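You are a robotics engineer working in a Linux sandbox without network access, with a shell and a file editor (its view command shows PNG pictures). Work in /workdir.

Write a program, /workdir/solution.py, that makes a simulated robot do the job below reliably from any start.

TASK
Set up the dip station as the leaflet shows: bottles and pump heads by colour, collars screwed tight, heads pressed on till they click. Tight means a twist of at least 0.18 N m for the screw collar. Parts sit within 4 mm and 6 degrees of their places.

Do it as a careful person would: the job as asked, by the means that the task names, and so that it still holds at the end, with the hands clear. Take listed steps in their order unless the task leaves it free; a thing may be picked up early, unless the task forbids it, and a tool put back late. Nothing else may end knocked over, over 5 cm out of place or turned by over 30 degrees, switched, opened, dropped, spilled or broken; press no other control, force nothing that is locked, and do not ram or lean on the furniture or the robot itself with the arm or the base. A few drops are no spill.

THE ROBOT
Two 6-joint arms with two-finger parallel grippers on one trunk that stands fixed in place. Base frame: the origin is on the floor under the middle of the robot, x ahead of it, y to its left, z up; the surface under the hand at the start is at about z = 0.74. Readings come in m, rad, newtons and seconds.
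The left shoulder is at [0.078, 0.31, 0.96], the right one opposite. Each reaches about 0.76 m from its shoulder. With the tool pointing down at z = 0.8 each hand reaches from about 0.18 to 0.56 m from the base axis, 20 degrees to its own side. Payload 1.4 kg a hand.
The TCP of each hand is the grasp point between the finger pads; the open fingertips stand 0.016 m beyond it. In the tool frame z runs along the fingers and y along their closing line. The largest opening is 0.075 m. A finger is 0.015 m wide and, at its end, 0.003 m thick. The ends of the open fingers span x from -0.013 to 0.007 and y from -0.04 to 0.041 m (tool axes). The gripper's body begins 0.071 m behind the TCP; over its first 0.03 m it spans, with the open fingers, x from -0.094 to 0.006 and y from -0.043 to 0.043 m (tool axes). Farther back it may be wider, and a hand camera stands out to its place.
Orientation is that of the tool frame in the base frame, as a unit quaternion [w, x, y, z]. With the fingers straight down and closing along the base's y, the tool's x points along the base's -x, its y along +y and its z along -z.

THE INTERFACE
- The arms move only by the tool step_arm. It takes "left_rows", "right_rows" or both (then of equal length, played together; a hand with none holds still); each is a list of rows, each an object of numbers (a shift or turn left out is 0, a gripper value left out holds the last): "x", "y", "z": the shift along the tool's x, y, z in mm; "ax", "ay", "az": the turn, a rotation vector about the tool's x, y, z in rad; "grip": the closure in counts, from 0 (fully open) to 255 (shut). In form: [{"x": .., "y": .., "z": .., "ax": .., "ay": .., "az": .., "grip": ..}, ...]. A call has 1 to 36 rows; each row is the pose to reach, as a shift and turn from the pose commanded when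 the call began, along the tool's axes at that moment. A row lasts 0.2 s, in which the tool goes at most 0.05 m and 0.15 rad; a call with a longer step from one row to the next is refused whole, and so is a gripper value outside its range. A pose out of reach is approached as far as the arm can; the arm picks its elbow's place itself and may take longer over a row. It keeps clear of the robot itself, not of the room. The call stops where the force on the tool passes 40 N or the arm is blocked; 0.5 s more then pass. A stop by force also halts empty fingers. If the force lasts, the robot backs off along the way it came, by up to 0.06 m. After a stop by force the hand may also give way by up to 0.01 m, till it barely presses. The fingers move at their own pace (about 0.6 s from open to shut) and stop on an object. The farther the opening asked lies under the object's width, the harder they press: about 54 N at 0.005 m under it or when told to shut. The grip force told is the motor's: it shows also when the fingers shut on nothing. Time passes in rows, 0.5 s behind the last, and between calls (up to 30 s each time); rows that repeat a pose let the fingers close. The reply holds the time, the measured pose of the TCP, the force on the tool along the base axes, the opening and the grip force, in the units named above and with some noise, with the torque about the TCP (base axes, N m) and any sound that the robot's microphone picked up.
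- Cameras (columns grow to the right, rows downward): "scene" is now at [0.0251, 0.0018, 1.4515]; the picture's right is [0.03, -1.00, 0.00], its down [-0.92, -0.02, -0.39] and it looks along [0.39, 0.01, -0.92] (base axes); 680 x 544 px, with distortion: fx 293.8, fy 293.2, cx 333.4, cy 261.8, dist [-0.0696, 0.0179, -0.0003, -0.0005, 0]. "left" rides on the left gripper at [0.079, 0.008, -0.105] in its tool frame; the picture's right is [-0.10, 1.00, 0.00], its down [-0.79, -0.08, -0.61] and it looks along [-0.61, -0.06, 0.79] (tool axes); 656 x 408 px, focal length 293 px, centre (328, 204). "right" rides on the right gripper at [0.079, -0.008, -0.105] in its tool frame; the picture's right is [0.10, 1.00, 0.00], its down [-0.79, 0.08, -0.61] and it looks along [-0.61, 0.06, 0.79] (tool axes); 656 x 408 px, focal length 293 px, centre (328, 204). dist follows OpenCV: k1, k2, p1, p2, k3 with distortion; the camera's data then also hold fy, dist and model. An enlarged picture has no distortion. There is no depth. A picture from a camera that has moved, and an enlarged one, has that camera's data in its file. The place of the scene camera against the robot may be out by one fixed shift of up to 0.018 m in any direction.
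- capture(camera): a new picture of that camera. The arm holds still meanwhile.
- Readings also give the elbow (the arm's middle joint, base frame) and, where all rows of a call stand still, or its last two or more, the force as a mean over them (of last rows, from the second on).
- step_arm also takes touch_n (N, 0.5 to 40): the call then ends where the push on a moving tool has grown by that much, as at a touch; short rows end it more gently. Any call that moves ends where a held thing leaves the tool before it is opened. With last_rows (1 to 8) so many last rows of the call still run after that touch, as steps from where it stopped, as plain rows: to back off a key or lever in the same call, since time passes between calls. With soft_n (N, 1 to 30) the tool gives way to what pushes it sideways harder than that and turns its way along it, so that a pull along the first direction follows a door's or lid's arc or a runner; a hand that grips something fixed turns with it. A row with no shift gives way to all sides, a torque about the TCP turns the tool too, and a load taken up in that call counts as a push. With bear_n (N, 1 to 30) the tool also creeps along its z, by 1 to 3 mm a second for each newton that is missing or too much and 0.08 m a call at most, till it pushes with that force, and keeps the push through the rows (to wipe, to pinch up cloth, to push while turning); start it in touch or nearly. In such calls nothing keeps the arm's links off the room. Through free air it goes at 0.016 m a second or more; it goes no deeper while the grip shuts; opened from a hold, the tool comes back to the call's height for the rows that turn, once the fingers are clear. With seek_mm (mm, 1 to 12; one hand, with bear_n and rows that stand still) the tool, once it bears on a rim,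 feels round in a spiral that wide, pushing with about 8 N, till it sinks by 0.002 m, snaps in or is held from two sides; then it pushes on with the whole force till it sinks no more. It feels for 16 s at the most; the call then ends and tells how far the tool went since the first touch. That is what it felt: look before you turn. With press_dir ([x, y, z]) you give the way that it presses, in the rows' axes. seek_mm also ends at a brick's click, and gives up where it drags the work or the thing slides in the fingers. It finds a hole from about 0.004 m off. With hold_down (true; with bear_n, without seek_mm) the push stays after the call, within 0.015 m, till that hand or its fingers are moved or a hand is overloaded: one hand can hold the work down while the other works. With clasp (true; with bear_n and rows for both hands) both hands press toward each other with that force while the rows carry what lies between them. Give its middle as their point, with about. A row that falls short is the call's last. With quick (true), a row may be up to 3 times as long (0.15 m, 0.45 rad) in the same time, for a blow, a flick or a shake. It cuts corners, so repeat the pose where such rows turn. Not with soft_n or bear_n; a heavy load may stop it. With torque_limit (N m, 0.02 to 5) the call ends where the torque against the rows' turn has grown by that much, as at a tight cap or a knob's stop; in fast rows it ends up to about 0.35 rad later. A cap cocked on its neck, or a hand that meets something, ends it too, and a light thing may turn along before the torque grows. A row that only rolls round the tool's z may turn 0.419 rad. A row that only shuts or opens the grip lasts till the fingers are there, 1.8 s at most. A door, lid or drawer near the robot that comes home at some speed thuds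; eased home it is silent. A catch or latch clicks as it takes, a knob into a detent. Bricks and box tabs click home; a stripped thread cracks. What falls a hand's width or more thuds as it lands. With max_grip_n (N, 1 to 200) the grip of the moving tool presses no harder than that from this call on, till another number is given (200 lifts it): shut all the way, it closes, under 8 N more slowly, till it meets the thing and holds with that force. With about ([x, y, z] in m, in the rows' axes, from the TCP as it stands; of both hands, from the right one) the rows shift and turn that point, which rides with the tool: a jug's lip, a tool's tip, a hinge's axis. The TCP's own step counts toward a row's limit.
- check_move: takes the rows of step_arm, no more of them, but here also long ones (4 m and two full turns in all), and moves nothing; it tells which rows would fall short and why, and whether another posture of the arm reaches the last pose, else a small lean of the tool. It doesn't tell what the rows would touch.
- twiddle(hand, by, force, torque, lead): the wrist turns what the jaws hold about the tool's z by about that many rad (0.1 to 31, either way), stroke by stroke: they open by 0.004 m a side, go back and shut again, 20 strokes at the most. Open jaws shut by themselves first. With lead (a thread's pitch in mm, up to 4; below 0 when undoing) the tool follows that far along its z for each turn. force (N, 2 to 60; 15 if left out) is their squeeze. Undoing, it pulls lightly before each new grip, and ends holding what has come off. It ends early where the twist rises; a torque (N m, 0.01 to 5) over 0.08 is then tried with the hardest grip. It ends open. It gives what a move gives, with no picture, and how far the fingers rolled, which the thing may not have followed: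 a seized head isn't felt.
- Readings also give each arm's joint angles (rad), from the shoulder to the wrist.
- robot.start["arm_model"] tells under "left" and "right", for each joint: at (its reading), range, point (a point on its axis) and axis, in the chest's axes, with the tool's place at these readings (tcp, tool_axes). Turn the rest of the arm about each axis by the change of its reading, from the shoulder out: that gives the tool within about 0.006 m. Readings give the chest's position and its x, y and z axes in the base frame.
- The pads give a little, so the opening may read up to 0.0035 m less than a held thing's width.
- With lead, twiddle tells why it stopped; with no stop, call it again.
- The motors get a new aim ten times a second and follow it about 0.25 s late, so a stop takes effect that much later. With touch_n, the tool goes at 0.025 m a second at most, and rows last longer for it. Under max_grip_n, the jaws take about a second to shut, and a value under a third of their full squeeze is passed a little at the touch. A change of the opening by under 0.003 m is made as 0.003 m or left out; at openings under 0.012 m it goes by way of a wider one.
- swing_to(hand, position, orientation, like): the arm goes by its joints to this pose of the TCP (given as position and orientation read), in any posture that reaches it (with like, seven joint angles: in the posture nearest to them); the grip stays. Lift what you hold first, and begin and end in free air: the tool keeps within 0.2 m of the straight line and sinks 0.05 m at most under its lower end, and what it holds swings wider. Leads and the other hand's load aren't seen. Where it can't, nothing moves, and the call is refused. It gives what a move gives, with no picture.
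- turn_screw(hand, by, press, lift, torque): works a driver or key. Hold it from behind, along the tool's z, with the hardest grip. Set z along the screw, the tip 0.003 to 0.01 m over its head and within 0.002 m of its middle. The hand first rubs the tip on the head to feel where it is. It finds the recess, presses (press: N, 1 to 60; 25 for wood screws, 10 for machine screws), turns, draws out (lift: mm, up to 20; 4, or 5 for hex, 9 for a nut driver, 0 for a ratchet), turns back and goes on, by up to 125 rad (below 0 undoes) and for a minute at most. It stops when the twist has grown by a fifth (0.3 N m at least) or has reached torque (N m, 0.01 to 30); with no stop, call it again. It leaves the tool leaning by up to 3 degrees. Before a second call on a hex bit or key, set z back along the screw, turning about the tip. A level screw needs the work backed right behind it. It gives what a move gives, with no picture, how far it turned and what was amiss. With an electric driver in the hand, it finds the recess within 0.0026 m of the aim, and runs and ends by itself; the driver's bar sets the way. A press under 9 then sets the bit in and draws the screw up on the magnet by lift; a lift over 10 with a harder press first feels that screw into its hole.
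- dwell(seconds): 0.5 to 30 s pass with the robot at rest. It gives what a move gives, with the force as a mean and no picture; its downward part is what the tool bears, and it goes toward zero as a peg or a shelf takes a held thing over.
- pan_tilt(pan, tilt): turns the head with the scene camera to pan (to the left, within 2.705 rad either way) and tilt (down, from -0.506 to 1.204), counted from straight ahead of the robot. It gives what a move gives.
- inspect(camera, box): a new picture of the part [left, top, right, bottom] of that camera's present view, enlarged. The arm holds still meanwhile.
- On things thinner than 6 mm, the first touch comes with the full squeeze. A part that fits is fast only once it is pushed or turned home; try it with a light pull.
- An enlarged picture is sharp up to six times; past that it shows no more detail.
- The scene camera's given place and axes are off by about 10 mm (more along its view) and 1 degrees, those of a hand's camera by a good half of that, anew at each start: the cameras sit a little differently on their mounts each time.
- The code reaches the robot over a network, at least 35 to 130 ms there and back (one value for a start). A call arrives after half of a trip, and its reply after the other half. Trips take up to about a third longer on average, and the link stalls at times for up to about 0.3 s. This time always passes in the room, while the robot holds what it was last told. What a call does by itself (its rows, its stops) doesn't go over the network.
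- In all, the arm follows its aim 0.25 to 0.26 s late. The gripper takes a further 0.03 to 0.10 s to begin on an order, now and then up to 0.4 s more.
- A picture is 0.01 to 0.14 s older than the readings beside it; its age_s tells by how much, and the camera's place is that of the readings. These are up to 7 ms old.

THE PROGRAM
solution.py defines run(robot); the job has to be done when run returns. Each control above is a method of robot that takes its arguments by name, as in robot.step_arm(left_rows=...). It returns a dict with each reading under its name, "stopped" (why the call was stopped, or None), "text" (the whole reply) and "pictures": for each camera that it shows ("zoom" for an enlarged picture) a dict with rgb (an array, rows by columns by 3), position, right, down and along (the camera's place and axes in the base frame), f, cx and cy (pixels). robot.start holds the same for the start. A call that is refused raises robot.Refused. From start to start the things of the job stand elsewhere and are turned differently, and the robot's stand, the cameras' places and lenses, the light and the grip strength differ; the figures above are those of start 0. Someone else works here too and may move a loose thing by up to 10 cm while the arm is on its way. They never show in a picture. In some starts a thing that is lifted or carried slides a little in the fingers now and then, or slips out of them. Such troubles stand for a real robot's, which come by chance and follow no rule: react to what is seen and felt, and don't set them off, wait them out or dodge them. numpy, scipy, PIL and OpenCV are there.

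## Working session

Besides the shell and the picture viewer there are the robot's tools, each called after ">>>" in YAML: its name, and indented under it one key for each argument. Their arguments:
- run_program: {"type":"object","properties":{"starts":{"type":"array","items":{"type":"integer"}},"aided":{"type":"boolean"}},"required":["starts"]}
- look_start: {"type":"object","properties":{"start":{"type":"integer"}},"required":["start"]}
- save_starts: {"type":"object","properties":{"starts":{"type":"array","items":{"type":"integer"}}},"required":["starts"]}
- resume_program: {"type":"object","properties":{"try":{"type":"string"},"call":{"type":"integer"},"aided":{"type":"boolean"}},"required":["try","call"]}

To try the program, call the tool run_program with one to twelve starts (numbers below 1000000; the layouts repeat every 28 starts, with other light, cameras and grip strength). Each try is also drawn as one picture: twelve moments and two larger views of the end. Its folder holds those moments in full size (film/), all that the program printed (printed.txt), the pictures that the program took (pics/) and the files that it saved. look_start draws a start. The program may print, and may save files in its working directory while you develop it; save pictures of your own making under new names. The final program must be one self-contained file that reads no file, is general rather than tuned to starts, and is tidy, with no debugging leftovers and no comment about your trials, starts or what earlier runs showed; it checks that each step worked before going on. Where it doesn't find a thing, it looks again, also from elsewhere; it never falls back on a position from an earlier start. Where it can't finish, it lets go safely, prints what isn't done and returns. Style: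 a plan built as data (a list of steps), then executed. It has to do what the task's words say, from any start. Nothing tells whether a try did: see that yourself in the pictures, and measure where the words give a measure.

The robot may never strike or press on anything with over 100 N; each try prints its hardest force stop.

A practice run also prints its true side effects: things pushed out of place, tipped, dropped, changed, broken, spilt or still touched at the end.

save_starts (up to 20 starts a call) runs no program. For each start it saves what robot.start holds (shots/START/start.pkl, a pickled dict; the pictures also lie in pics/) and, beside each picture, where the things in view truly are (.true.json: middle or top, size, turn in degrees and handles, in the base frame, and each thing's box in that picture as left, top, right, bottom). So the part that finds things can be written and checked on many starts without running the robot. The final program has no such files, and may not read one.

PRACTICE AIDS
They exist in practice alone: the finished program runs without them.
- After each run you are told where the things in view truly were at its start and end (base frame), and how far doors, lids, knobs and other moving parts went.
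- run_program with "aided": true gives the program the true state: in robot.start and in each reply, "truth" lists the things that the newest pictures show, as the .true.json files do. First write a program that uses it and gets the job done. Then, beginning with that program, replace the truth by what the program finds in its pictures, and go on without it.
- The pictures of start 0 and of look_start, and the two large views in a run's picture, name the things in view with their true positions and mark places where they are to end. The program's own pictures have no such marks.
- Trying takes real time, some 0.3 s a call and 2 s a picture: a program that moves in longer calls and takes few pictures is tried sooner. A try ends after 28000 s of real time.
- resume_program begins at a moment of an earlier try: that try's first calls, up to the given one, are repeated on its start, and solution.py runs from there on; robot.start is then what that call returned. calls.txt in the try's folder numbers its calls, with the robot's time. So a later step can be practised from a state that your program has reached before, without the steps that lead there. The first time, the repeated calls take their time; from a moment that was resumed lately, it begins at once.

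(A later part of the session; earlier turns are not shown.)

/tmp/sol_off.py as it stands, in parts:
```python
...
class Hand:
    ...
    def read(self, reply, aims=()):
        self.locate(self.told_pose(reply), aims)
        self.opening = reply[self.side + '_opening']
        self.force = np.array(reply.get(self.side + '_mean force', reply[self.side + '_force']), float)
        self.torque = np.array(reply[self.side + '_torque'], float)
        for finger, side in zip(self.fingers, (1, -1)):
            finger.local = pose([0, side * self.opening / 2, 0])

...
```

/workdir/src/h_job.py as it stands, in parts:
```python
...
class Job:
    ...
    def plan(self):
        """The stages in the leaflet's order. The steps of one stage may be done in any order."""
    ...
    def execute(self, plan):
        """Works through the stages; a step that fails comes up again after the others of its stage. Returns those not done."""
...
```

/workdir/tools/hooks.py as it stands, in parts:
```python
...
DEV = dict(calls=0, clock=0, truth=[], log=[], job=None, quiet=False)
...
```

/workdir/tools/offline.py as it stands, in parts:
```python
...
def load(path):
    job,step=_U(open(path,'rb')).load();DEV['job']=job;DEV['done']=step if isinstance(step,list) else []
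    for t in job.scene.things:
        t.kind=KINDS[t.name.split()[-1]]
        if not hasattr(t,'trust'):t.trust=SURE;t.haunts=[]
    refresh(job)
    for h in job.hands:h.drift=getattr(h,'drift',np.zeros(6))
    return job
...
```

```bash
cd /workdir && cat src/e_arm.py; cat tools/hooks.py tools/dry.py tools/build.py tools/offline.py tools/ed.py tools/sum.sh
```

```text
# ---------------------------------------------------------------- arms

JOINTS = [0, 1, 3, 4, 5, 6]
FRICTION = np.array([1.2, 5.5, 1.5, 11, 10, 7.5]) * 1e-3
BACKLASH = np.array([2.7, 1.6, 1, 1, 2.5, 1]) * 1e-3
COMPLIANCE = np.array([5, 5, 4, 85, 85, 85]) * 1e-3
RUN_UP = np.array([3, 11, 8, -17, 8, 8]) * 1e-3
FULL_OPENING = 75 * MM
LOST, SEEN, SURE = range(3)


class Trouble(Exception):
    """A step didn't work; it may be tried again."""


class Linkage:
    """An arm as the robot describes it: a turning base, three parallel joints, a wrist swing and a roll."""

    def __init__(self, model, chest):
        points = apply(chest, np.array(model['point'])[JOINTS])
        axes = unit(np.array(model['axis'])[JOINTS]) @ chest[:3, :3].T
        tool = chest @ pose(model['tcp'], Rotation.from_matrix(np.array(model['tool_axes']).T).as_matrix())
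        wrist = points[4] + axes[4] * ((points[5] - points[4]) @ axes[4])
        self.base = np.r_[points[0, :2], points[1, 2]]
        self.lengths = norm(np.diff([self.base, *points[1:4], wrist], axis=0))
        self.wrist = apply(inverse(tool), wrist)
        start = self.angles(tool[None])[0]
        senses = np.sign(np.sum(axes * [difference(p, tool)[3:] for p in self.reach(start + 0.1 * np.eye(6))[0]], 1))
        self.limits = np.sort(start + senses * (np.array(model['range']).T - model['at'])[:, JOINTS], 0)

    def reach(self, angles):
        """Tool poses for rows of joint angles, and the places of shoulder, elbow, wrist pitch and wrist."""
        slopes = np.c_[np.full(len(angles), np.pi / 2), np.cumsum(angles[:, 1:4], 1)]
        out = np.c_[np.cos(angles[:, 0]), np.sin(angles[:, 0]), np.zeros(len(angles))]
        links = np.sin(slopes)[..., None] * out[:, None] + np.cos(slopes)[..., None] * UP
        joints = self.base + np.cumsum(links * self.lengths[:, None], 1)
        poses = np.tile(np.eye(4), (len(angles), 1, 1))
        poses[:, :3, :3] = Rotation.from_euler('ZYX', np.c_[angles[:, 0], slopes[:, 3], angles[:, 4]]).as_matrix() @ \
            turn(angles[:, 5:] * UP)
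        poses[:, :3, 3] = joints[:, 3] - poses[:, :3, :3] @ self.wrist
        return poses, joints

    def angles(self, poses):
        """Joint angles for tool poses; the elbow is straight for those out of reach."""
        inset, upper, lower, last = self.lengths
        wrist = poses[:, :3, 3] + poses[:, :3, :3] @ self.wrist - self.base
        heading = np.arctan2(wrist[:, 1], wrist[:, 0])
        axes = turn(-heading[:, None] * UP) @ poses[:, :3, :3]
        slope = np.arctan2(axes[:, 0, 2], axes[:, 2, 2]) % (2 * np.pi)
        out, up = norm(wrist[:, :2]) - inset - last * np.sin(slope), wrist[:, 2] - last * np.cos(slope)
        bend = np.arccos(np.clip((out ** 2 + up ** 2 - upper ** 2 - lower ** 2) / (2 * upper * lower), -1, 1))
        shoulder = np.arctan2(out, up) - np.arctan2(lower * np.sin(bend), upper + lower * np.cos(bend))
        return np.c_[heading, shoulder, bend, slope - shoulder - bend, -np.arcsin(np.clip(axes[:, 1, 2], -1, 1)),
                     np.arctan2(axes[:, 1, 0], axes[:, 1, 1])]

    def room(self, angles):
        """How far each posture is from a joint's limit or a straight elbow, in rad."""
        limit = np.minimum(angles - self.limits[0], self.limits[1] - angles).min(1)
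        return np.minimum(limit, np.minimum((angles[:, 2] - 0.2) / 2, 1.3 - np.abs(angles[:, 4])))

    def sag(self, angles, calibration):
        """What the joints truly stand beyond their readings: an offset, and a give under the arm's weight."""
        poses, joints = self.reach(angles)
        out = poses[:, None, :3, 3] - joints
        side = np.c_[-np.sin(angles[:, 0]), np.cos(angles[:, 0]), np.zeros(len(angles))]
        axes = np.stack([side, side, side, unit(np.cross(side, joints[:, 3] - joints[:, 2]))], 1)
        return calibration[:6] - np.pad(np.cross(axes, out)[..., 2] * calibration[6:10], ((0, 0), (1, 1)))

    def true_poses(self, angles, calibration):
        base, tool = self.misplacement(calibration)
        return base @ self.reach(angles + self.sag(angles, calibration))[0] @ tool

    def read_angles(self, poses, calibration):
        """The joint readings at which the tool truly stands at these poses."""
        base, tool = self.misplacement(calibration)
        angles = self.angles(inverse(base) @ poses @ inverse(tool))
        readings = angles - self.sag(angles - calibration[:6], calibration)
        readings[angles[:, 2] == 0, 2] = 0
        return readings

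    def misplacement(self, calibration):
        return nudged(pose(self.base), calibration[10:16]) @ pose(-self.base), nudged(np.eye(4), calibration[16:])

    def sensitivity(self, angles, calibration):
        """How the true pose changes with each number of the calibration."""
        here = self.true_poses(angles[None], calibration)[0]
        return np.array([difference(self.true_poses(angles[None], calibration + step)[0], here)
                         for step in np.eye(len(calibration)) * 1e-5]).T / 1e-5

    def calibration_spread(self):
        """Joint offsets, gives, and misplacements of base and tool; the base makes up for the offsets near the robot."""
        root = block_diag(np.diag([.7, 1, 1, 3.5, 2.5, 3]) * DEG, np.eye(4) * 0.025, spread((5, 5, 8), .5), spread(1, .25))
        home = self.angles(pose(self.base + [.26, 0, .05], tool_axes(0, 0))[None])[0]
        root[10:13, :10] = -self.sensitivity(home, np.zeros(len(root)))[:3, :10] @ root[:10, :10]
        return root


class Belief:
    """The joint covariance of all that is estimated, in named blocks."""

    def __init__(self):
        self.blocks, self.covariance = {}, np.zeros((0, 0))

    def loosen(self, key, root, keep=1.):
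        """Scales what is known about a block by keep, and adds doubt."""
        if key not in self.blocks:
            self.blocks[key] = slice(len(self.covariance), len(self.covariance) + len(root))
            self.covariance = np.pad(self.covariance, (0, len(root)))
        block = self.blocks[key]
        self.covariance[block] *= keep
        self.covariance[:, block] *= keep
        self.covariance[block, block] += root @ root.T

    def rows(self, parts):
        """A pose's change as a linear map of the whole state, from its map of each block."""
        out = np.zeros((6, len(self.covariance)))
        for key, part in parts.items():
            out[:, self.blocks[key]] = part
        return out


class Hand:
    """One arm: where its tool truly is, and how to move it there."""

    SLACK, JOLT = spread(1, 0.2), spread(0.6, 0.1)

    def __init__(self, robot, side, belief, hands):
        self.robot, self.side, self.belief, self.hands = robot, side, belief, hands
        start = robot.start
        self.sign = 1 if side == 'left' else -1
        self.linkage = Linkage(start['arm_model'][side], pose(start['chest position'], np.array(start['chest axes']).T))
        self.frame = Frame(side, PALM)
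        self.fingers = [Frame('finger', finger_solids(s, s == self.sign), parent=self.frame) for s in (1, -1)]
        lens = start['pictures'][side]
        self.lens = np.array(lens['rgb'].shape[1::-1]), lens['f'], np.array([lens['cx'], lens['cy']])
        self.told_mount = inverse(self.told_pose(start)) @ camera_pose(lens)
        self.camera = Frame('camera', local=self.told_mount, parent=self.frame)
        self.tint, self.held = np.zeros(3), None
        root = self.linkage.calibration_spread()
        self.calibration, self.slack, self.backlash, self.drift = np.zeros(len(root)), np.zeros(6), np.zeros(6), np.zeros(6)
        belief.loosen(self, root)
        belief.loosen(self.frame, self.SLACK)
        self.angles = self.readings = self.aim = self.linkage.angles(self.told_pose(start)[None])[0]
        self.read(start)

    @property
    def pose(self):
        return self.frame.local

    def told_pose(self, reply):
        w, x, y, z = reply[self.side + '_orientation']
        return pose(reply[self.side + '_position'], Rotation.from_quat([x, y, z, w]).as_matrix())

    def locate(self, told, aims=()):
        """Takes in a reading of the tool's pose, reached by way of these joint aims."""
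        readings, way, run = self.linkage.angles(told[None])[0], [self.readings], np.zeros(6)
        for aim in aims:
            way.append(np.clip(way[-1], aim + self.drift - FRICTION, aim + self.drift + FRICTION))
            run = np.where((way[-1] - way[-2]) * run < 0, 0, run) + way[-1] - way[-2]
        self.run = np.where(np.abs(run) > 0.008, run, run + readings - way[-1])
        way = [self.readings, *np.where(np.abs(way - way[-1]) < 0.008, readings, way)[1:], readings]
        for step in np.diff(way, axis=0):
            self.backlash = np.clip(self.backlash - step, -BACKLASH, BACKLASH)
        moved = np.abs(way - self.readings).max()
        keep = np.exp(-moved / 0.25)
        self.belief.loosen(self.frame, self.SLACK * np.sqrt(1 - keep ** 2) + self.JOLT * min(moved / 0.006, 1) * keep, keep)
        self.readings, self.angles, self.slack = readings, readings + self.backlash, self.slack * keep
        self.frame.local = nudged(self.linkage.true_poses(self.angles[None], self.calibration)[0], self.slack)

    def read(self, reply, aims=()):
        self.locate(self.told_pose(reply), aims)
        self.opening = reply[self.side + '_opening']
        self.force = np.array(reply.get(self.side + '_mean force', reply[self.side + '_force']), float)
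        self.torque = np.array(reply[self.side + '_torque'], float)
        for finger, side in zip(self.fingers, (1, -1)):
            finger.local = pose([0, side * self.opening / 2, 0])

    def dependence(self):
        return {self: self.linkage.sensitivity(self.angles, self.calibration), self.frame: np.eye(6)}

    def correct(self, change):
        """Takes in a change of what is believed; what the calibration doesn't explain of it counts as slack."""
        self.frame.local = nudged(self.pose, self.belief.rows(self.dependence()) @ change)
        self.calibration = self.calibration + change[self.belief.blocks[self]]
        self.slack = difference(self.pose, self.linkage.true_poses(self.angles[None], self.calibration)[0])

    def call(self, name, aims=(), **arguments):
        try:
            reply = getattr(self.robot, name)(**arguments)
        except self.robot.Refused as refusal:
            raise Trouble(f'the robot refused a call: {refusal}') from None
        for hand in self.hands:
            if hand.side + '_orientation' in reply:
                hand.read(reply, aims if hand is self and not reply['stopped'] else ())
        return reply

    def picture(self, zoom=None):
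        """A new picture; round a point to zoom on, it is enlarged till a pixel there is under half a millimetre."""
        if zoom is None:
            data = self.call('capture', camera=self.side)['pictures'][self.side]
        else:
            (size, focal, centre), point = self.lens, apply(inverse(self.camera.world), zoom)
            half = size / 2 * np.clip(0.45 * MM * focal / point[2], 0.2, 1)
            middle = np.clip(point[:2] / point[2] * focal + centre, half, size - half)
            data = self.call('inspect', camera=self.side, box=[int(v) for v in (*middle - half, *middle + half)])['pictures']['zoom']
        self.locate(camera_pose(data) @ inverse(self.told_mount))
        fingers = [Frame('finger', f.solids, f.local, self.frame) for f in self.fingers]
        return Picture(data, self.camera, [self.frame] + fingers, self.tint)

    def postures(self, poses):
        return self.linkage.read_angles(np.asarray(poses), self.calibration)

    def follow(self, path, opening=None, rest=1, run_up=False, **options):
        """Plays true tool poses, leading each joint by its friction and backlash. What load or push there is stays.
        With a run-up, every joint slides into the last pose, and always from the same side."""
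        band, postures = FRICTION + BACKLASH, list(self.postures([nudged(p, -self.slack) for p in path]))
        postures[-1:-1] = [postures[-1] - share * RUN_UP for share in (1, 1, 0.5)] * run_up
        self.aim, self.drift, aims, last = self.aim + self.drift, np.zeros(6), [], self.angles
        lead = np.clip((self.aim - self.angles) / band, -1, 1)
        for angles in postures:
            lead, last = np.clip(lead + (angles - last) / 0.003, -1, 1), angles
            aims.append(angles + lead * band)
        return self.play(aims + aims[-1:] * rest, opening, **options)

    def reckon(self, sliding):
        """Finds how far the aims that the joints follow have drifted from those kept here, by load and by the scatter of the
        robot's command. A joint that slides trails its aim by its friction; it also tells of those that stick."""
        low, high = (self.readings - self.aim + FRICTION * np.where(side * sliding < -0.0025, -side, side) for side in (-1, 1))
        miss = np.clip(self.drift, low, high) - self.drift
        tool = self.linkage.reach(self.readings[None])[0][0]
        scatter = self.linkage.angles(np.array([shifted(tool, shift) for shift in np.eye(3) * 0.7 * MM])) - self.readings
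        covariance, telling = scatter.T @ scatter + np.diag(0.3 * FRICTION) ** 2, miss != 0
        change = covariance[:, telling] @ np.linalg.solve(covariance[telling][:, telling], miss[telling])
        self.drift = np.clip(self.drift + change, low, high)

    def play(self, aims, opening=None, **options):
        """Plays joint aims as rows, split where they are too long, until a call is stopped."""
        ends = [self.aim, *aims]
        poses = self.linkage.reach(np.array(ends))[0]
        counts = [int(norm(difference(a, b).reshape(2, 3) / [[0.045], [0.135]]).max()) + 1 for a, b in zip(poses, poses[1:])]
        aims = [aim for a, b, count in zip(ends, aims, counts) for aim in np.linspace(a, b, count + 1)[1:]]
        for first in range(0, len(aims), 36):
            start, *poses = self.linkage.reach(np.array([self.aim, *aims[first:first + 36]]))[0]
            steps = [difference(inverse(start) @ p, np.eye(4)) * [1e3, 1e3, 1e3, 1, 1, 1] for p in poses]
            rows = [dict(zip(('x', 'y', 'z', 'ax', 'ay', 'az'), map(float, step))) for step in steps]
            if opening is not None:
                rows[0]['grip'] = int(np.clip(255 * (1 - opening / FULL_OPENING), 0, 255))
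            if 'bear_n' in options:
                options['press_dir'] = [float(v) for v in -start[2, :3]]
            reply = self.call('step_arm', aims[first:first + 36], **{self.side + '_rows': rows}, **options)
            self.aim, stopped = aims[first + len(rows) - 1], reply['stopped'] or ''
            if "row's line" in stopped:
                way = np.vstack([np.linspace(a, b, 8) for a, b in zip(aims, aims[1:] + aims[-1:])])
                self.aim = way[norm(self.linkage.reach(way)[0][:, :3, 3] - reply[self.side + '_position']).argmin()]
            elif stopped or 'bear_n' in options:
                self.aim, self.drift = self.readings, np.zeros(6)
            self.reckon(self.run * (not stopped))
            if stopped:
                break
        if self.held and self.opening < 3 * MM:
            thing, self.held = self.held, None
            thing.hand_to(None)
            thing.trust = LOST
            raise Trouble(f'the {thing.name} slipped out of the fingers')
        return reply

    def still(self, rows=1, opening=None, **options):
        return self.play([self.aim] * rows, opening, **options)

    def press(self, force, rows):
        """Adds to the downward push, leading each soft joint by what it gives, so that the tool keeps its pose."""
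        here, *moved = self.linkage.reach(np.vstack([self.angles, self.angles + 1e-4 * np.eye(6)]))[0][:, 2, 3]
        give = force * COMPLIANCE * (here - np.array(moved)) / 1e-4
        return self.play([self.aim + give * min(row / rows, 1) for row in range(1, rows + 3)])

    def move(self, goal, step=0.02, **options):
        return self.follow(between(self.pose, goal, step), **options)

    def settle(self, goal, tolerance, tries):
        """Brings the tool, or the foot of what it holds, onto a goal close by."""
        point = self.held.local if self.held else np.eye(4)
        for _ in range(tries):
            if norm(difference(goal @ point, self.pose @ point) * [1, 1, .35, .04, .04, .06]) < tolerance:
                break
            self.move(goal, run_up=True)


def camera_pose(data):
    return pose(data['position'], Rotation.from_matrix(np.array([data['right'], data['down'], data['along']]).T).as_matrix())


def between(a, b, step, long_way=False):
    """Poses on the straight way from a to b, b included; the turn about the upright is made apart from the rest."""
    spin = yaw_of(b[:3, :3] @ a[:3, :3].T)
    lean = turn_vector(turn(-UP * spin) @ b[:3, :3] @ a[:3, :3].T)
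    spin -= long_way * np.sign(spin) * 2 * np.pi
    count = int(max(norm(b[:3, 3] - a[:3, 3]), 0.3 * (abs(spin) + norm(lean))) / step) + 1
    shares = np.arange(1, count + 1)[:, None] / count
    poses = np.tile(np.eye(4), (count, 1, 1))
    poses[:, :3, 3] = a[:3, 3] + shares * (b[:3, 3] - a[:3, 3])
    poses[:, :3, :3] = turn(shares * spin * UP) @ turn(shares * lean) @ a[:3, :3]
    return poses


# ================================================================ development hooks
import pickle, time, sys, traceback, os
np.set_printoptions(precision=1, suppress=True, linewidth=200)
U = np.r_[[MM] * 3, [DEG] * 3]
DEV = dict(calls=0, clock=0, truth=[], log=[], job=None, quiet=False)
_G = globals(); Kind.__new__.__defaults__ = (None,) * len(Kind._fields)
class _P(pickle.Pickler):
    def persistent_id(s, o):
        if o is DEV.get('robot'): return 'robot'
        if isinstance(o, type) and _G.get(o.__name__) is o and o.__module__ == Job.__module__: return o.__name__
class _U(pickle.Unpickler):
    def persistent_load(s, n): return DEV.get('robot') if n == 'robot' else _G[n]
def say(*a):
    if 'robot' in DEV:
        with open('log.txt', 'a') as f: print(f"[{DEV['calls']} {DEV['clock']:.0f}s]", *a, file=f)
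    else: print(*a)
def checkpoint(job, step):
    with open(f"ck_{DEV['calls']:04d}.pkl", 'wb') as f: _P(f).dump((job, step))
_call = Hand.call
def _logged(self, name, aims=(), **a):
    DEV['calls'] += 1
    r = _call(self, name, aims, **a)
    DEV['clock'] = r.get('clock', DEV['clock']); DEV['reply'] = r
    if r.get('truth'): DEV['truth'] = r['truth']
    extra = [l for l in r['text'].split('\n') if not l.startswith(('left', 'right', 'chest', 'clock', 'head', 'truth')) and name != 'capture']
    extra = [e[:200] for e in extra if e != r['stopped'] and 'stopped' not in e and 'times; it has' not in e]
    if r.get('stopped') or extra: say('   robot:', self.side, (r['stopped'] or '').replace('the force on the tool changed by as much as was asked', 'TOUCH').split('; the commanded pose now')[0][:230], extra or '')
    DEV['log'].append(dict(call=DEV['calls'], name=name, side=self.side, args={k: v for k, v in a.items() if 'rows' not in k}, pose=self.pose, angles=self.angles, aim=self.aim,
                           force=self.force, torque=self.torque, opening=self.opening, clock=DEV['clock']))
    return r
Hand.call = _logged
_play = Hand.play
def _play2(self, *a, **k):
    r = _play(self, *a, **k); DEV['log'][-1]['aim'] = self.aim; return r
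Hand.play = _play2
def draw(pic, frames, wanted=None, s=2, g=.8):
    im = cv2.resize((255 * (pic.raw / 255.) ** g).astype(np.uint8), None, fx=s, fy=s, interpolation=cv2.INTER_CUBIC)
    e = outline(pic, frames, wanted or frames, spacing=5)
    if e:
        o, w = edge_candidates(pic, e, 3); ok = np.max((w > .15) * (np.abs(o) < 1.3), 1)
        for p, k in zip(e['pixels'], ok):
            cv2.circle(im, tuple(((p + .5) * s * 16 - 8).astype(int)), 16, (0, 255, 255) if k else (255, 0, 255), -1, cv2.LINE_AA, 4)
    return np.ascontiguousarray(im[::-1, ::-1, ::-1])
def snap(pic, tag=''):
    sc = DEV['job'].scene
    cv2.imwrite(f"ov_{DEV['calls']:04d}_{pic.frame.parent.name[0]}{tag}.jpg", draw(pic, [sc.table] + sc.known(), sc.known()))
def rel(thing):
    sc = DEV['job'].scene
    return difference(inverse(sc.station.world) @ thing.world, np.eye(4)) / U
def truth_of(thing):
    key = thing.name.split()[-1]; sc = DEV['job'].scene; best = None
    mid = apply(inverse(sc.station.world) @ thing.world, (thing.skin.min(0) + thing.skin.max(0)) / 2) + [.608, 0, .74]
    for t in DEV['truth']:
        if t['name'].split()[-1] == key and (thing.colour or '') in t['name']:
            d = mid - t['centre']
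            if best is None or norm(d) < norm(best[0]): best = d, t
    if not best: return ''
    return f"err {best[0] / MM} yaw {wrap(rel(thing)[5] - best[1]['yaw'] - 90, thing.kind.period):.1f} tilt {best[1].get('tilt')}"
def dev_collar(job, hand, collar):
    job.other(hand).picture(); y = rel(collar)[1] * MM
    return [(t['yaw'], t['tilt']) for t in DEV['truth'] if abs(t['centre'][1] - y) < .02 and abs(t['centre'][0] - .608) < .02]
_find = Scene.find
def _find2(self, picture, thing, *a, **k):
    t = time.process_time(); r = _find(self, picture, thing, *a, **k)
    if r: say('  found', thing.name, '%.2f %d w%.2f m%.2f g%.2f s%.2f' % DEV['accepted'][2:8], rel(thing), truth_of(thing), f'{time.process_time() - t:.1f}s')
    return r
Scene.find = _find2
_fit = Scene.sight
def _fit2(self, *a):
    f = _fit(self, *a); DEV['fit'] = f; DEV.setdefault('fits', []).append(f); return f
Scene.sight = _fit2
_look = Scene.look
def _look2(self, hand, focus=None, zoom=None):
    before = hand.pose; DEV['fits'] = []; t = time.process_time()
    r = _look(self, hand, focus, zoom)
    for f in DEV['fits'][:1]: say('  look', hand.side, 'zoom' if zoom is not None else '', '%.2f %d' % f[2:4], difference(hand.pose, before) / U, [m.name for m in f.missing] or '', f'{time.process_time() - t:.1f}s')
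    if not focus: snap(r[0])
    return r
Scene.look = _look2
_accept = Scene.accept
def _accept2(self, s): DEV['accepted'] = s; _accept(self, s)
Scene.accept = _accept2
_confirm = Scene.confirm
def _confirm2(self, pictures, thing, *a, **k):
    before = thing.world; DEV['fits'] = []; r = _confirm(self, pictures, thing, *a, **k); A, B, *C = DEV['fits']; B = ([c for c in C if c is DEV['accepted']] + [B])[0]
    say('  confirm', thing.name, r, '%.2f %d w%.2f m%.2f' % A[2:6], 'WIDE %.2f %d w%.2f m%.2f' % B[2:6] if DEV['accepted'] is B else '', 'moved', difference(thing.world, before) / U, truth_of(thing))
    for p in pictures: snap(p)
    return r
Scene.confirm = _confirm2
_attempt = Job.attempt
class _Stop(BaseException): pass
def _attempt2(self, step):
    texts = [s.text for stage in self.plan() for s in stage]; k = texts.index(step.text)
    if step.text in DEV['done']: return True
    say('STEP', k, step.text); checkpoint(self, list(DEV['done']))
    if k >= LAST and k < len(texts) - 1: raise _Stop
    def action(*a):
        try: step.action(*a)
        except Trouble as e: say('TROUBLE', e); raise
        except ValueError: say(traceback.format_exc()); raise
    ok = _attempt(self, Step(step.text, action, step.arguments))
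    if ok: DEV['done'].append(step.text)
    return ok
Job.attempt = _attempt2
def run(robot):
    DEV['robot'] = robot; DEV['reply'] = robot.start; DEV['truth'] = robot.start.get('truth', []); DEV['done'] = []
    if RESUME:
        job, DEV['done'] = _U(open(RESUME, 'rb')).load(); DEV['calls'] = int(RESUME[-8:-4])
        for h in job.hands: h.drift = getattr(h, 'drift', np.zeros(6))
        for h in job.hands: h.read(robot.start)
        refresh(job)
    else: job = Job(robot)
    DEV['job'] = job
    try:
        if 'prepare' in _G: prepare(job)
        if 'experiment' in _G and RESUME: experiment(job)
        else:
            try:
                left = job.execute(job.plan()); checkpoint(job, DEV['done'])
                say('LEFT', [s.text for s in left]); print('left:', len(left))
            except _Stop: pass
            if 'experiment' in _G: experiment(job)
    except Exception as e: say(traceback.format_exc()); print('EXC', repr(e)); checkpoint(job, DEV['done'])
    say('END')
    pickle.dump(DEV['log'], open('log.pkl', 'wb'))
def refresh(job):
    sc = job.scene
    for t in sc.collars: t.solids = COLLAR
    for c, t in sc.heads.items(): t.solids = head_solids(c)
    if sc.pan.seated: sc.pan.solids = OPEN_PAN
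    for t in sc.things: k = t.name.split()[-1]; t.kind = KINDS[k]; t.pinches = PINCHES.get(k); t.vain_searches = 0
    sc.surveyed = job.order is not None; sc.table.solids[0] = box((200, 1000 * FAR), (-500, 500), (-20, 0), 'table', mute=True)
"""kinematic dry run: ideal robot, no vision"""
exec(open('/workdir/tools/offline.py').read())
class Fake:
    def __init__(s,job):s.job=job;s.t=0;s.calls=0;s.turn={};s.verbose=False
def _dry_play(self,aims,opening=None,**o):
    F=DEV['fake'];F.t+=.2*len(aims)+.6;F.calls+=1;stopped=None;text=''
    P=self.linkage.reach(np.array([self.aim,*aims]))[0]
    if 'torque_limit' in o:
        F.turn[0]=F.turn.get(0,0)+1
        if F.turn[0]%8==0:stopped='the torque grew'
    self.torque=np.array([0,0,.7 if sys._getframe(2).f_code.co_name=='twist_home' else 0])
    self.aim=aims[-1];self.readings=self.angles=np.clip(self.angles,self.aim-FRICTION-BACKLASH,self.aim+FRICTION+BACKLASH)
    self.frame.local=nudged(self.linkage.true_poses(self.angles[None],self.calibration)[0],self.slack)
    if 'touch_n' in o and self.held:self.frame.local=raised(self.pose,3*MM);self.aim=self.readings=self.angles=self.postures([nudged(self.pose,-self.slack)])[0]
    if opening is not None:
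        if opening==0:
            t=min(F.job.scene.known(),key=lambda t:norm(apply(t.world,UP*t.kind.height)-self.pose[:3,3]));opening=t.kind.width
        self.opening=opening
        for finger,side in zip(self.fingers,(1,-1)):finger.local=pose([0,side*opening/2,0])
    return dict(stopped=stopped,text='click')
def dry(job):
    DEV['fake']=Fake(job);DEV['job']=job
    Hand.play=_dry_play;Scene.look=lambda s,*a,**k:[None];Scene.confirm=lambda s,p,t,*a,**k:setattr(t,'trust',SURE) or True;globals()['dev_collar']=lambda *a:0
    Hand.press=lambda s,*a:dict(stopped=None,text='click')
    globals()['checkpoint']=lambda *a:None
    globals()['say']=lambda *a:print(*a) if a[0].startswith(('HOP','ARC','TROUBLE')) else None
    return DEV['fake']
import sys,glob,argparse
p=argparse.ArgumentParser();p.add_argument('--final',action='store_true');p.add_argument('--resume');p.add_argument('--last',type=int,default=999);p.add_argument('--exp');p.add_argument('--out',default='/workdir/solution.py')
a=p.parse_args()
s=''.join(open(f).read() for f in sorted(glob.glob('/workdir/src/*.py')))
if not a.final:
    s+=open('/workdir/tools/hooks.py').read()+f'\nRESUME={("/workdir/"+a.resume) if a.resume else None!r}\nLAST={a.last}\n'
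    if a.exp:s+=open(a.exp).read()
compile(s,'solution.py','exec');open(a.out,'w').write(s);print(len(s.split('\n')),'lines')
import subprocess,sys
subprocess.run(['python','/workdir/tools/build.py','--out','/tmp/sol_off.py'],stdout=subprocess.DEVNULL)
exec(compile(open('/tmp/sol_off.py').read(),'/tmp/sol_off.py','exec'))
import json,glob
def load(path):
    job,step=_U(open(path,'rb')).load();DEV['job']=job;DEV['done']=step if isinstance(step,list) else []
    for t in job.scene.things:
        t.kind=KINDS[t.name.split()[-1]]
        if not hasattr(t,'trust'):t.trust=SURE;t.haunts=[]
    refresh(job)
    for h in job.hands:h.drift=getattr(h,'drift',np.zeros(6))
    return job
def pics_of(run):
    """call number -> (side, data)"""
    log=pickle.load(open(run+'/log.pkl','rb'));log=[l for l in log if l['name'] in('capture','inspect')]
    files=[f for f in sorted(glob.glob(run+'/pics/*.json'),key=lambda f:int(f.split('/')[-1].split('_')[0])) if '/000_' not in f and 'true' not in f]
    files=files[-len(log):]
    return {l['call']:(l,f) for l,f in zip(log,files)}
def picture_of(job,entry):
    l,f=entry;d=json.load(open(f));d['rgb']=cv2.imread(f[:-4]+'png')[...,::-1]
    hand=job.hands[l['side']=='right']
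    hand.locate(camera_pose(d)@inverse(hand.told_mount));hand.opening=l['opening']
    for finger,side in zip(hand.fingers,(1,-1)):finger.local=pose([0,side*hand.opening/2,0])
    return hand,Picture(d,hand.camera,[hand.frame]+[Frame('finger',f.solids,f.local,hand.frame) for f in hand.fingers],hand.tint)
def sub(f,a,b,n=1):
    f='/workdir/'+f;s=open(f).read();assert s.count(a)>=1,(f,a);open(f,'w').write(s.replace(a,b) if n==0 else s.replace(a,b,n))
def cut(f,a,b,new):
    """replace from a up to (not including) b"""
    f='/workdir/'+f;s=open(f).read();i=s.index(a);j=s.index(b,i+1) if b else len(s);open(f,'w').write(s[:i]+new+s[j:])
#!/bin/bash
for d in "$@"; do echo "== $d $(tail -1 $d/log.txt)"; grep -A0 "TROUBLE\|Error\|LEFT\|not in\|thud\|left the tool\|40 N\|blocked\|crack" $d/log.txt | cut -c1-${W:-170} | head -${N:-25}; done
```

```bash
cd /workdir && sed -n 243,309p src/f_scene.py; sed -n 1,16p src/g_plan.py; cat /tmp/exp_drop.py; ls /tmp/*.py /tmp/*.pkl; ls runs/042_start5 | head -30
```

```text
    def identify(self, traces, thing, places):
        """Fits a thing to close pictures from each of these poses on, and takes the best if it is good."""
        pictures, frames, before, trials = [trace.picture for trace in traces], [self.table] + self.known(), thing.local, []
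        points, normals, paints = surface(thing.solids)
        for place in places:
            thing.local = place
            root = block_diag(*[spread(.5, .08)] * len(pictures), thing.doubt(4, 3, 7, 7) + SHAPE_ERROR)
            fit = Fit(pictures, frames + [thing], [thing], [picture.frame for picture in pictures] + [thing], root)
            (share, count), there = fit.support(), apply(thing.world, points)
            if share > 0.5 and count > 50 and fit.weakest() > 0.3 and gaps(frames, there).min() < 5 * MM and \
                    max(paint_match(picture, frames, thing)[0] for picture in pictures) > 0.7:
                colour = np.mean([trace.evidence(there, paints, normals @ thing.world[:3, :3].T) for trace in traces])
                trials.append((count * (1.4 - 0.4 / share) * (2 + colour), thing.local))
                say('    trial %.2f %d w%.2f c%.2f tilt %.0f' % (share, count, fit.weakest(), colour, tilt_of(thing.world) / DEG)) if DEV.get('verbose') else 0
                DEV.setdefault('trials', {})[trials[-1][0]] = share, count, colour
            fit.undo()
        thing.local = before
        if trials:
            place = max(trials, key=lambda trial: trial[0])[1]
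            lies = norm(apply(thing.toppled(place), points) - apply(place, points)).max() < 4.5 * MM
            thing.local, thing.trust = thing.toppled(place) if lies else place, SURE
            self.place(thing, thing.local, thing.on_table(2, 2) if lies else thing.doubt(2, 1.5, 2, 2))
            say('IDENTIFIED', thing.name, len(trials), 'of', len(places), '%.2f %d c%.2f' % DEV['trials'][max(t[0] for t in trials)], lies, 'tilt %.0f' % (tilt_of(thing.world) / DEG), rel(thing)[:3], truth_of(thing))
            for k, p in enumerate(pictures): p.frame.parent = Frame('ab'[k]); snap(p)
        return bool(trials)

    def recognise(self, traces, thing, spots):
        """Looks for a thing in close pictures: where it was or may have dropped in, at spots of its paint, and in the pan."""
        shows = lambda point: all(trace.picture.shows(point[None], 20) for trace in traces)
        places = [place for place in (thing.world, *thing.haunts) if shows(apply(place, UP * thing.kind.height))]
        for spot in [spot for spot in spots if shows(spot)][:2]:
            places += guess_poses(traces, thing.solids, thing.rests(True), [self.table] + self.known(), spot)
        return self.identify(traces, thing, places) or self.pan.seated and not thing.colour and \
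            self.identify(traces, thing, [place for place in self.in_pan(thing) if shows(place[:3, 3])])

    def take_stock(self, hand):
        """Takes a picture and searches it for all that hasn't been found yet. The pumps are expected in the rack."""
        picture, = self.look(hand)
        for thing in self.things:
            if not thing.trust and (thing is self.station or self.station.trust) and thing not in self.pumps:
                self.find(picture, thing)
        self.read_labels(picture)
        for pump, slot in zip(self.pumps, self.slots() if self.rack.trust else ()):
            if not pump.trust:
                self.place(pump, slot, spread((2, 2, .5), (.5, .5, 0)))

    def slots(self):
        return [self.rack.world @ pose(np.array([0, y, RACK_TOP - FLANGE]) * MM) for y in RACK_Y]

    def read_labels(self, picture):
        """Adds up how well each pocket's label suits each colour."""
        if not self.station.trust:
            return
        eye, frames = picture.frame.position, [self.station] + self.known(self.station) + picture.gripper
        for votes, y in zip(self.label_votes, POCKET_Y):
            points = apply(self.station.world, np.array([(-30.7, y + dy, z) for dy in range(-22, 23, 4) for z in (28, 40)]) * MM)
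            pixels, depth = picture.project(points)
            shows = (cast(frames, eye, unit(points - eye))[0] > norm(points - eye) - 2 * MM) & picture.inside(pixels) & (depth > 0)
            shades = shade(sample(picture.rgb, pixels)) - picture.tint
            votes += [likeness(shades, PAINTS.index(colour)) @ shows for colour in COLOURS]

    def labels(self):
        """The colours of the pockets from left to right, or None while they aren't clear."""
        order = max(permutations(range(3)), key=lambda order: self.label_votes[range(3), order].sum())
        votes = self.label_votes[range(3), order]
        return [COLOURS[k] for k in order] if np.all(votes > 5 + 0.6 * self.label_votes.sum(1)) else None


# ---------------------------------------------------------------- planning

LEANS = np.arange(-170, 181, 10) * DEG
BACK_OFF = 45 * MM
BODY = np.array([(x, y, z, 17) for x in (-8, -36, -66, -80) for y in (-28, 0, 28) for z in (-75, -95)] +
                [(-44, 0, -118, 42), (-44, 0, -150, 42), (20, 0, -118, 18), (45, 0, -120, 15), (68, 0, -120, 15)]) * MM
FINGER_SKIN = skin(finger_solids(1, True)[:2], 8 * MM)
PAD_SKIN = np.array([(x * MM, side, z * MM) for side in (-1, 1) for z in range(15, -50, -4)
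                     for x in np.linspace(6, -7 + 0.8 * (z - 15), 4 + (15 - z) // 8)])

# Tool places for the left hand, mirrored for the right one: x, y, z over the table, heading and lean in degrees.
PARK = (0.46, 0.37, 0.27, -55, 45)
VIEWS = ((0.30, 0.14, 0.29, -12, 20), (0.42, 0.20, 0.25, -35, 38), (0.33, 0.33, 0.28, 8, 18), (0.34, 0.25, 0.24, -45, 0))
MORE_VIEWS = ((0.28, 0.22, 0.22, 0, -5), (0.42, 0.40, 0.25, -35, 10), (0.42, 0.10, 0.24, 30, 25), (0.36, 0.06, 0.25, -10, 10),

def drop_at(job, hand, goal, share, tilt):
    thing = hand.held
    path = list(job.planner.route(hand, goal, 0.018)); k = max(1, int(share * len(path)))
    hand.follow(path[:k], rest=0)
    more = path[k:k + 3] or [path[-1]] * 2
    try:
        hand.follow([p @ pose(axes=turn([0, tilt * (i + 1) / len(more), 0])) for i, p in enumerate(more)], opening=thing.kind.width + 8 * MM)
        hand.still(3, 0.)
    except Trouble as e: say('DROPPED', e, hand.pose[:3, 3] / MM)
    if hand.held: thing.hand_to(None); hand.held = None; thing.trust = LOST
def experiment(job):
    sc = job.scene; rng = np.random.default_rng(DEV['calls']); out = []
    things = [(sc.collars[k], k) for k in range(3)] + [(sc.heads[job.order[k]], k) for k in range(3)]
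    for thing, k in things:
        try:
            bottle, pump, _, _ = job.parts(k)
            if thing in sc.collars: goal = Place(raised(bottle.world, THREAD_START * MM), 62 * MM)
            else: goal = Place(pose(apply(pump.world, UP * (STEM_TOP - 2) * MM), sc.station.world[:3, :3]), 17 * MM)
            hop, last = job.planner.hop(thing, goal, job.relays(thing)); hand = hop.hand
            job.park(job.other(hand), raised(hop.place.pose, hop.place.lift)[:3, 3])
            job.take(hand, thing, hop.grasp)
            try: end = raised(goal.pose, goal.lift) @ inverse(thing.local); job.planner.route(hand, end, .018)
            except Trouble: end = raised(hop.place.pose, .12) @ inverse(thing.local)
            drop_at(job, hand, end, rng.uniform(.55, .95), rng.uniform(-.3, .3))
            job.recover(); point = np.r_[thing.position[:2], TABLE + .02]
            for h in job.hands: job.park(h, point)
            for h in job.hands: sc.look(h)
            checkpoint(job, DEV['done'])
            for h in job.hands:
                job.look_from(h, VIEWS[0]) if 0 else None
            tr = [t for t in DEV['truth'] if t['name'].split()[-1] == thing.name.split()[-1] and (thing.colour or '') in t['name']]
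            say('AFTER', thing.name, [(t['centre'], t['yaw'], t['tilt']) for t in tr]); out.append((DEV['calls'], thing.name, DEV['truth']))
        except Trouble as e: say('TROUBLE', e); job.recover()
    pickle.dump(out, open('drops.pkl', 'wb'))
    for h in job.hands:
        for v in (VIEWS[0], VIEWS[1], MORE_VIEWS[3]):
            job.park(job.other(h)); job.travel(h, view_pose(h, v), FULL_OPENING); sc.look(h); sc.look(h, zoom=np.array([.55, 0, .76]))
    checkpoint(job, DEV['done'])
/tmp/T.pkl
/tmp/a.py
/tmp/a1.py
/tmp/a2.py
/tmp/an1.py
/tmp/an2.py
/tmp/b.py
/tmp/body.py
/tmp/c.py
/tmp/c1.py
/tmp/d.py
/tmp/e1.py
/tmp/e2.py
/tmp/e3.py
/tmp/exp.py
/tmp/exp_drop.py
/tmp/fing.py
/tmp/j1.py
/tmp/j2.py
/tmp/j3.py
/tmp/j4.py
/tmp/k1.py
/tmp/k2.py
/tmp/k3.py
/tmp/kin.pkl
/tmp/sol_off.py
/tmp/st.py
/tmp/st2.py
/tmp/st3.py
/tmp/t.py
/tmp/t1.py
/tmp/v1.py
calls.txt
ck_0307.pkl
ck_0334.pkl
ck_0369.pkl
ck_0395.pkl
ck_0423.pkl
drops.pkl
film
film.png
log.pkl
log.txt
ov_0286_r.jpg
ov_0289_r.jpg
ov_0295_r.jpg
ov_0305_r.jpg
ov_0306_l.jpg
ov_0307_r.jpg
ov_0309_l.jpg
ov_0311_r.jpg
ov_0314_r.jpg
ov_0320_r.jpg
ov_0330_l.jpg
ov_0332_r.jpg
ov_0333_l.jpg
ov_0334_r.jpg
ov_0336_l.jpg
ov_0338_r.jpg
ov_0342_r.jpg
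ov_0344_l.jpg
ov_0349_l.jpg
```

```bash
cd /workdir && cat >> tools/dry.py <<'EOF'
_dry0=dry
def dry(job):
    F=_dry0(job);globals()['paint_match']=lambda *a:(1,1,1)
    globals()['say']=lambda *a:print(*a) if a[0].startswith(('HOP','ARC','TROUBLE','RESCUE','RELEASE','Traceback')) else None
    return F
EOF
cat > /tmp/d.py <<'EOF'
exec(open('/workdir/tools/dry.py').read())
job=load('runs/041_start5/'+sorted(f for f in os.listdir('runs/041_start5') if f.startswith('ck_'))[3]);print(DEV['done'])
F=dry(job);t=time.time()
print([s.text for s in job.execute(job.plan())],F.t,F.calls,time.time()-t)
EOF
python /tmp/d.py 2>&1 | tail -40
```

```text
['check the left camera', 'check the right camera', 'find the parts']
HOP pan left lean 30 True [537.8 -11.4 745.9] tilt 0>0
HOP yellow bottle left lean 60 True [605.5 -12.8 745.9] tilt 0>0
HOP red bottle left lean 50 True [607.2  72.1 745.9] tilt 0>0
HOP green bottle left lean 70 True [603.7 -97.8 745.9] tilt 0>0
HOP pump right lean 70 True [607.3  72.3 757.9] tilt 0>0
HOP pump right lean 60 True [605.6 -12.6 757.9] tilt 0>0
HOP pump right lean 50 True [603.9 -98.  757.9] tilt 0>0
HOP collar right lean 40 False [ 440. -180.  740.] tilt 0>0
HOP collar left lean 50 True [607.3  72.3 861.9] tilt 0>0
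ARC left 50.0 35.0 -65.0
HOP collar right lean 50 True [605.6 -12.6 861.9] tilt 0>0
ARC left 50.0 14.999999999999998 -55.0
HOP collar right lean 40 True [603.9 -98.  861.9] tilt 0>0
ARC right 50.0 70.0 -30.000000000000004
HOP yellow head left lean 50 True [605.5 -12.6 907.9] tilt 0>0
HOP red head left lean 50 True [607.3  72.3 907.9] tilt 0>0
HOP green head right lean 40 True [603.9 -98.  907.9] tilt 0>0
[] 784.0000000000006 374 11.30589747428894
```

```bash
cd /workdir && python tools/build.py --resume runs/042_start5/ck_0307.pkl --last 13 && tail -3 runs/042_start5/calls.txt && grep -n "DROPPED\|AFTER" runs/042_start5/log.txt
```

```text
2193 lines
421 643.7 s step_arm
422 643.7 s capture
423 643.9 s inspect
10:[298 472s] DROPPED the collar slipped out of the fingers [ 431.  -183.2  876.9]
14:[307 481s] AFTER collar [([0.511, -0.178, 0.749], -107.0, 0), ([0.48, -0.183, 0.758], -77.0, 90), ([0.561, -0.377, 0.749], -77.0, 0)]
24:[323 506s] DROPPED the collar slipped out of the fingers [559.  -38.4 990.7]
30:[334 517s] AFTER collar [([0.511, -0.178, 0.749], -107.0, 0), ([0.48, -0.183, 0.758], -77.0, 90), ([0.446, -0.022, 0.758], 148.0, 90)]
46:[358 556s] DROPPED the red head slipped out of the fingers [553.8  29.3 936.2]
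51:[369 567s] AFTER red head [([0.547, -0.053, 0.762], -165.0, 180)]
62:[384 591s] DROPPED the yellow head slipped out of the fingers [601.4  -8.1 967.3]
67:[395 603s] AFTER yellow head [([0.529, -0.102, 0.771], 46.0, 84)]
```

>>> resume_program:
  try: "042_start5"
  call: 307
  aided: true

```text
start 5: the program ran to its end; ended at 1365 s after 557 calls; force stops 0; side effects: none; picture: runs/043_start5/film.png
truly, at the start (base frame, m): drip pan middle [0.381, 0.24, 0.752], turned -94.0 degrees; red dip bottle middle [0.556, 0.313, 0.801], turned -92.0 degrees; pump middle [0.628, -0.24, 0.826], turned -90.0 degrees; yellow dip bottle middle [0.538, 0.24, 0.801], turned -106.0 degrees; pump middle [0.628, -0.3, 0.826], turned -90.0 degrees; green dip bottle middle [0.471, 0.397, 0.801], turned -76.0 degrees; pump middle [0.628, -0.36, 0.826], turned -90.0 degrees; screw collar middle [0.508, -0.179, 0.749], turned -108.0 degrees; red pump head middle [0.356, -0.151, 0.752], turned 165.0 degrees; screw collar middle [0.562, -0.272, 0.749], turned -104.0 degrees; yellow pump head middle [0.345, -0.252, 0.752], turned -156.0 degrees; screw collar middle [0.561, -0.377, 0.749], turned -77.0 degrees; green pump head middle [0.442, -0.04, 0.752], turned -141.0 degrees
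truly, at the end (base frame, m): drip pan middle [0.539, 0.0, 0.758], turned -90.0 degrees; red dip bottle middle [0.608, 0.085, 0.807], turned -91.0 degrees; pump middle [0.608, 0.085, 0.834], turned -45.0 degrees; yellow dip bottle middle [0.608, 0.0, 0.807], turned -91.0 degrees; pump middle [0.608, 0.0, 0.834], turned -51.0 degrees; green dip bottle middle [0.608, -0.086, 0.807], turned -90.0 degrees; pump middle [0.607, -0.086, 0.834], turned -34.0 degrees; screw collar middle [0.608, -0.086, 0.865], turned -159.0 degrees; red pump head middle [0.356, -0.151, 0.752], turned 165.0 degrees; screw collar middle [0.608, 0.085, 0.865], turned -54.0 degrees; yellow pump head middle [0.345, -0.252, 0.752], turned -156.0 degrees; screw collar middle [0.608, 0.0, 0.865], turned -55.0 degrees; green pump head middle [0.444, -0.035, 0.752], turned -138.0 degrees; leaflet middle [0.745, 0.317, 0.873], turned -84.0 degrees
screw a collar onto the left bottle: the collar slipped out of the fingers
```

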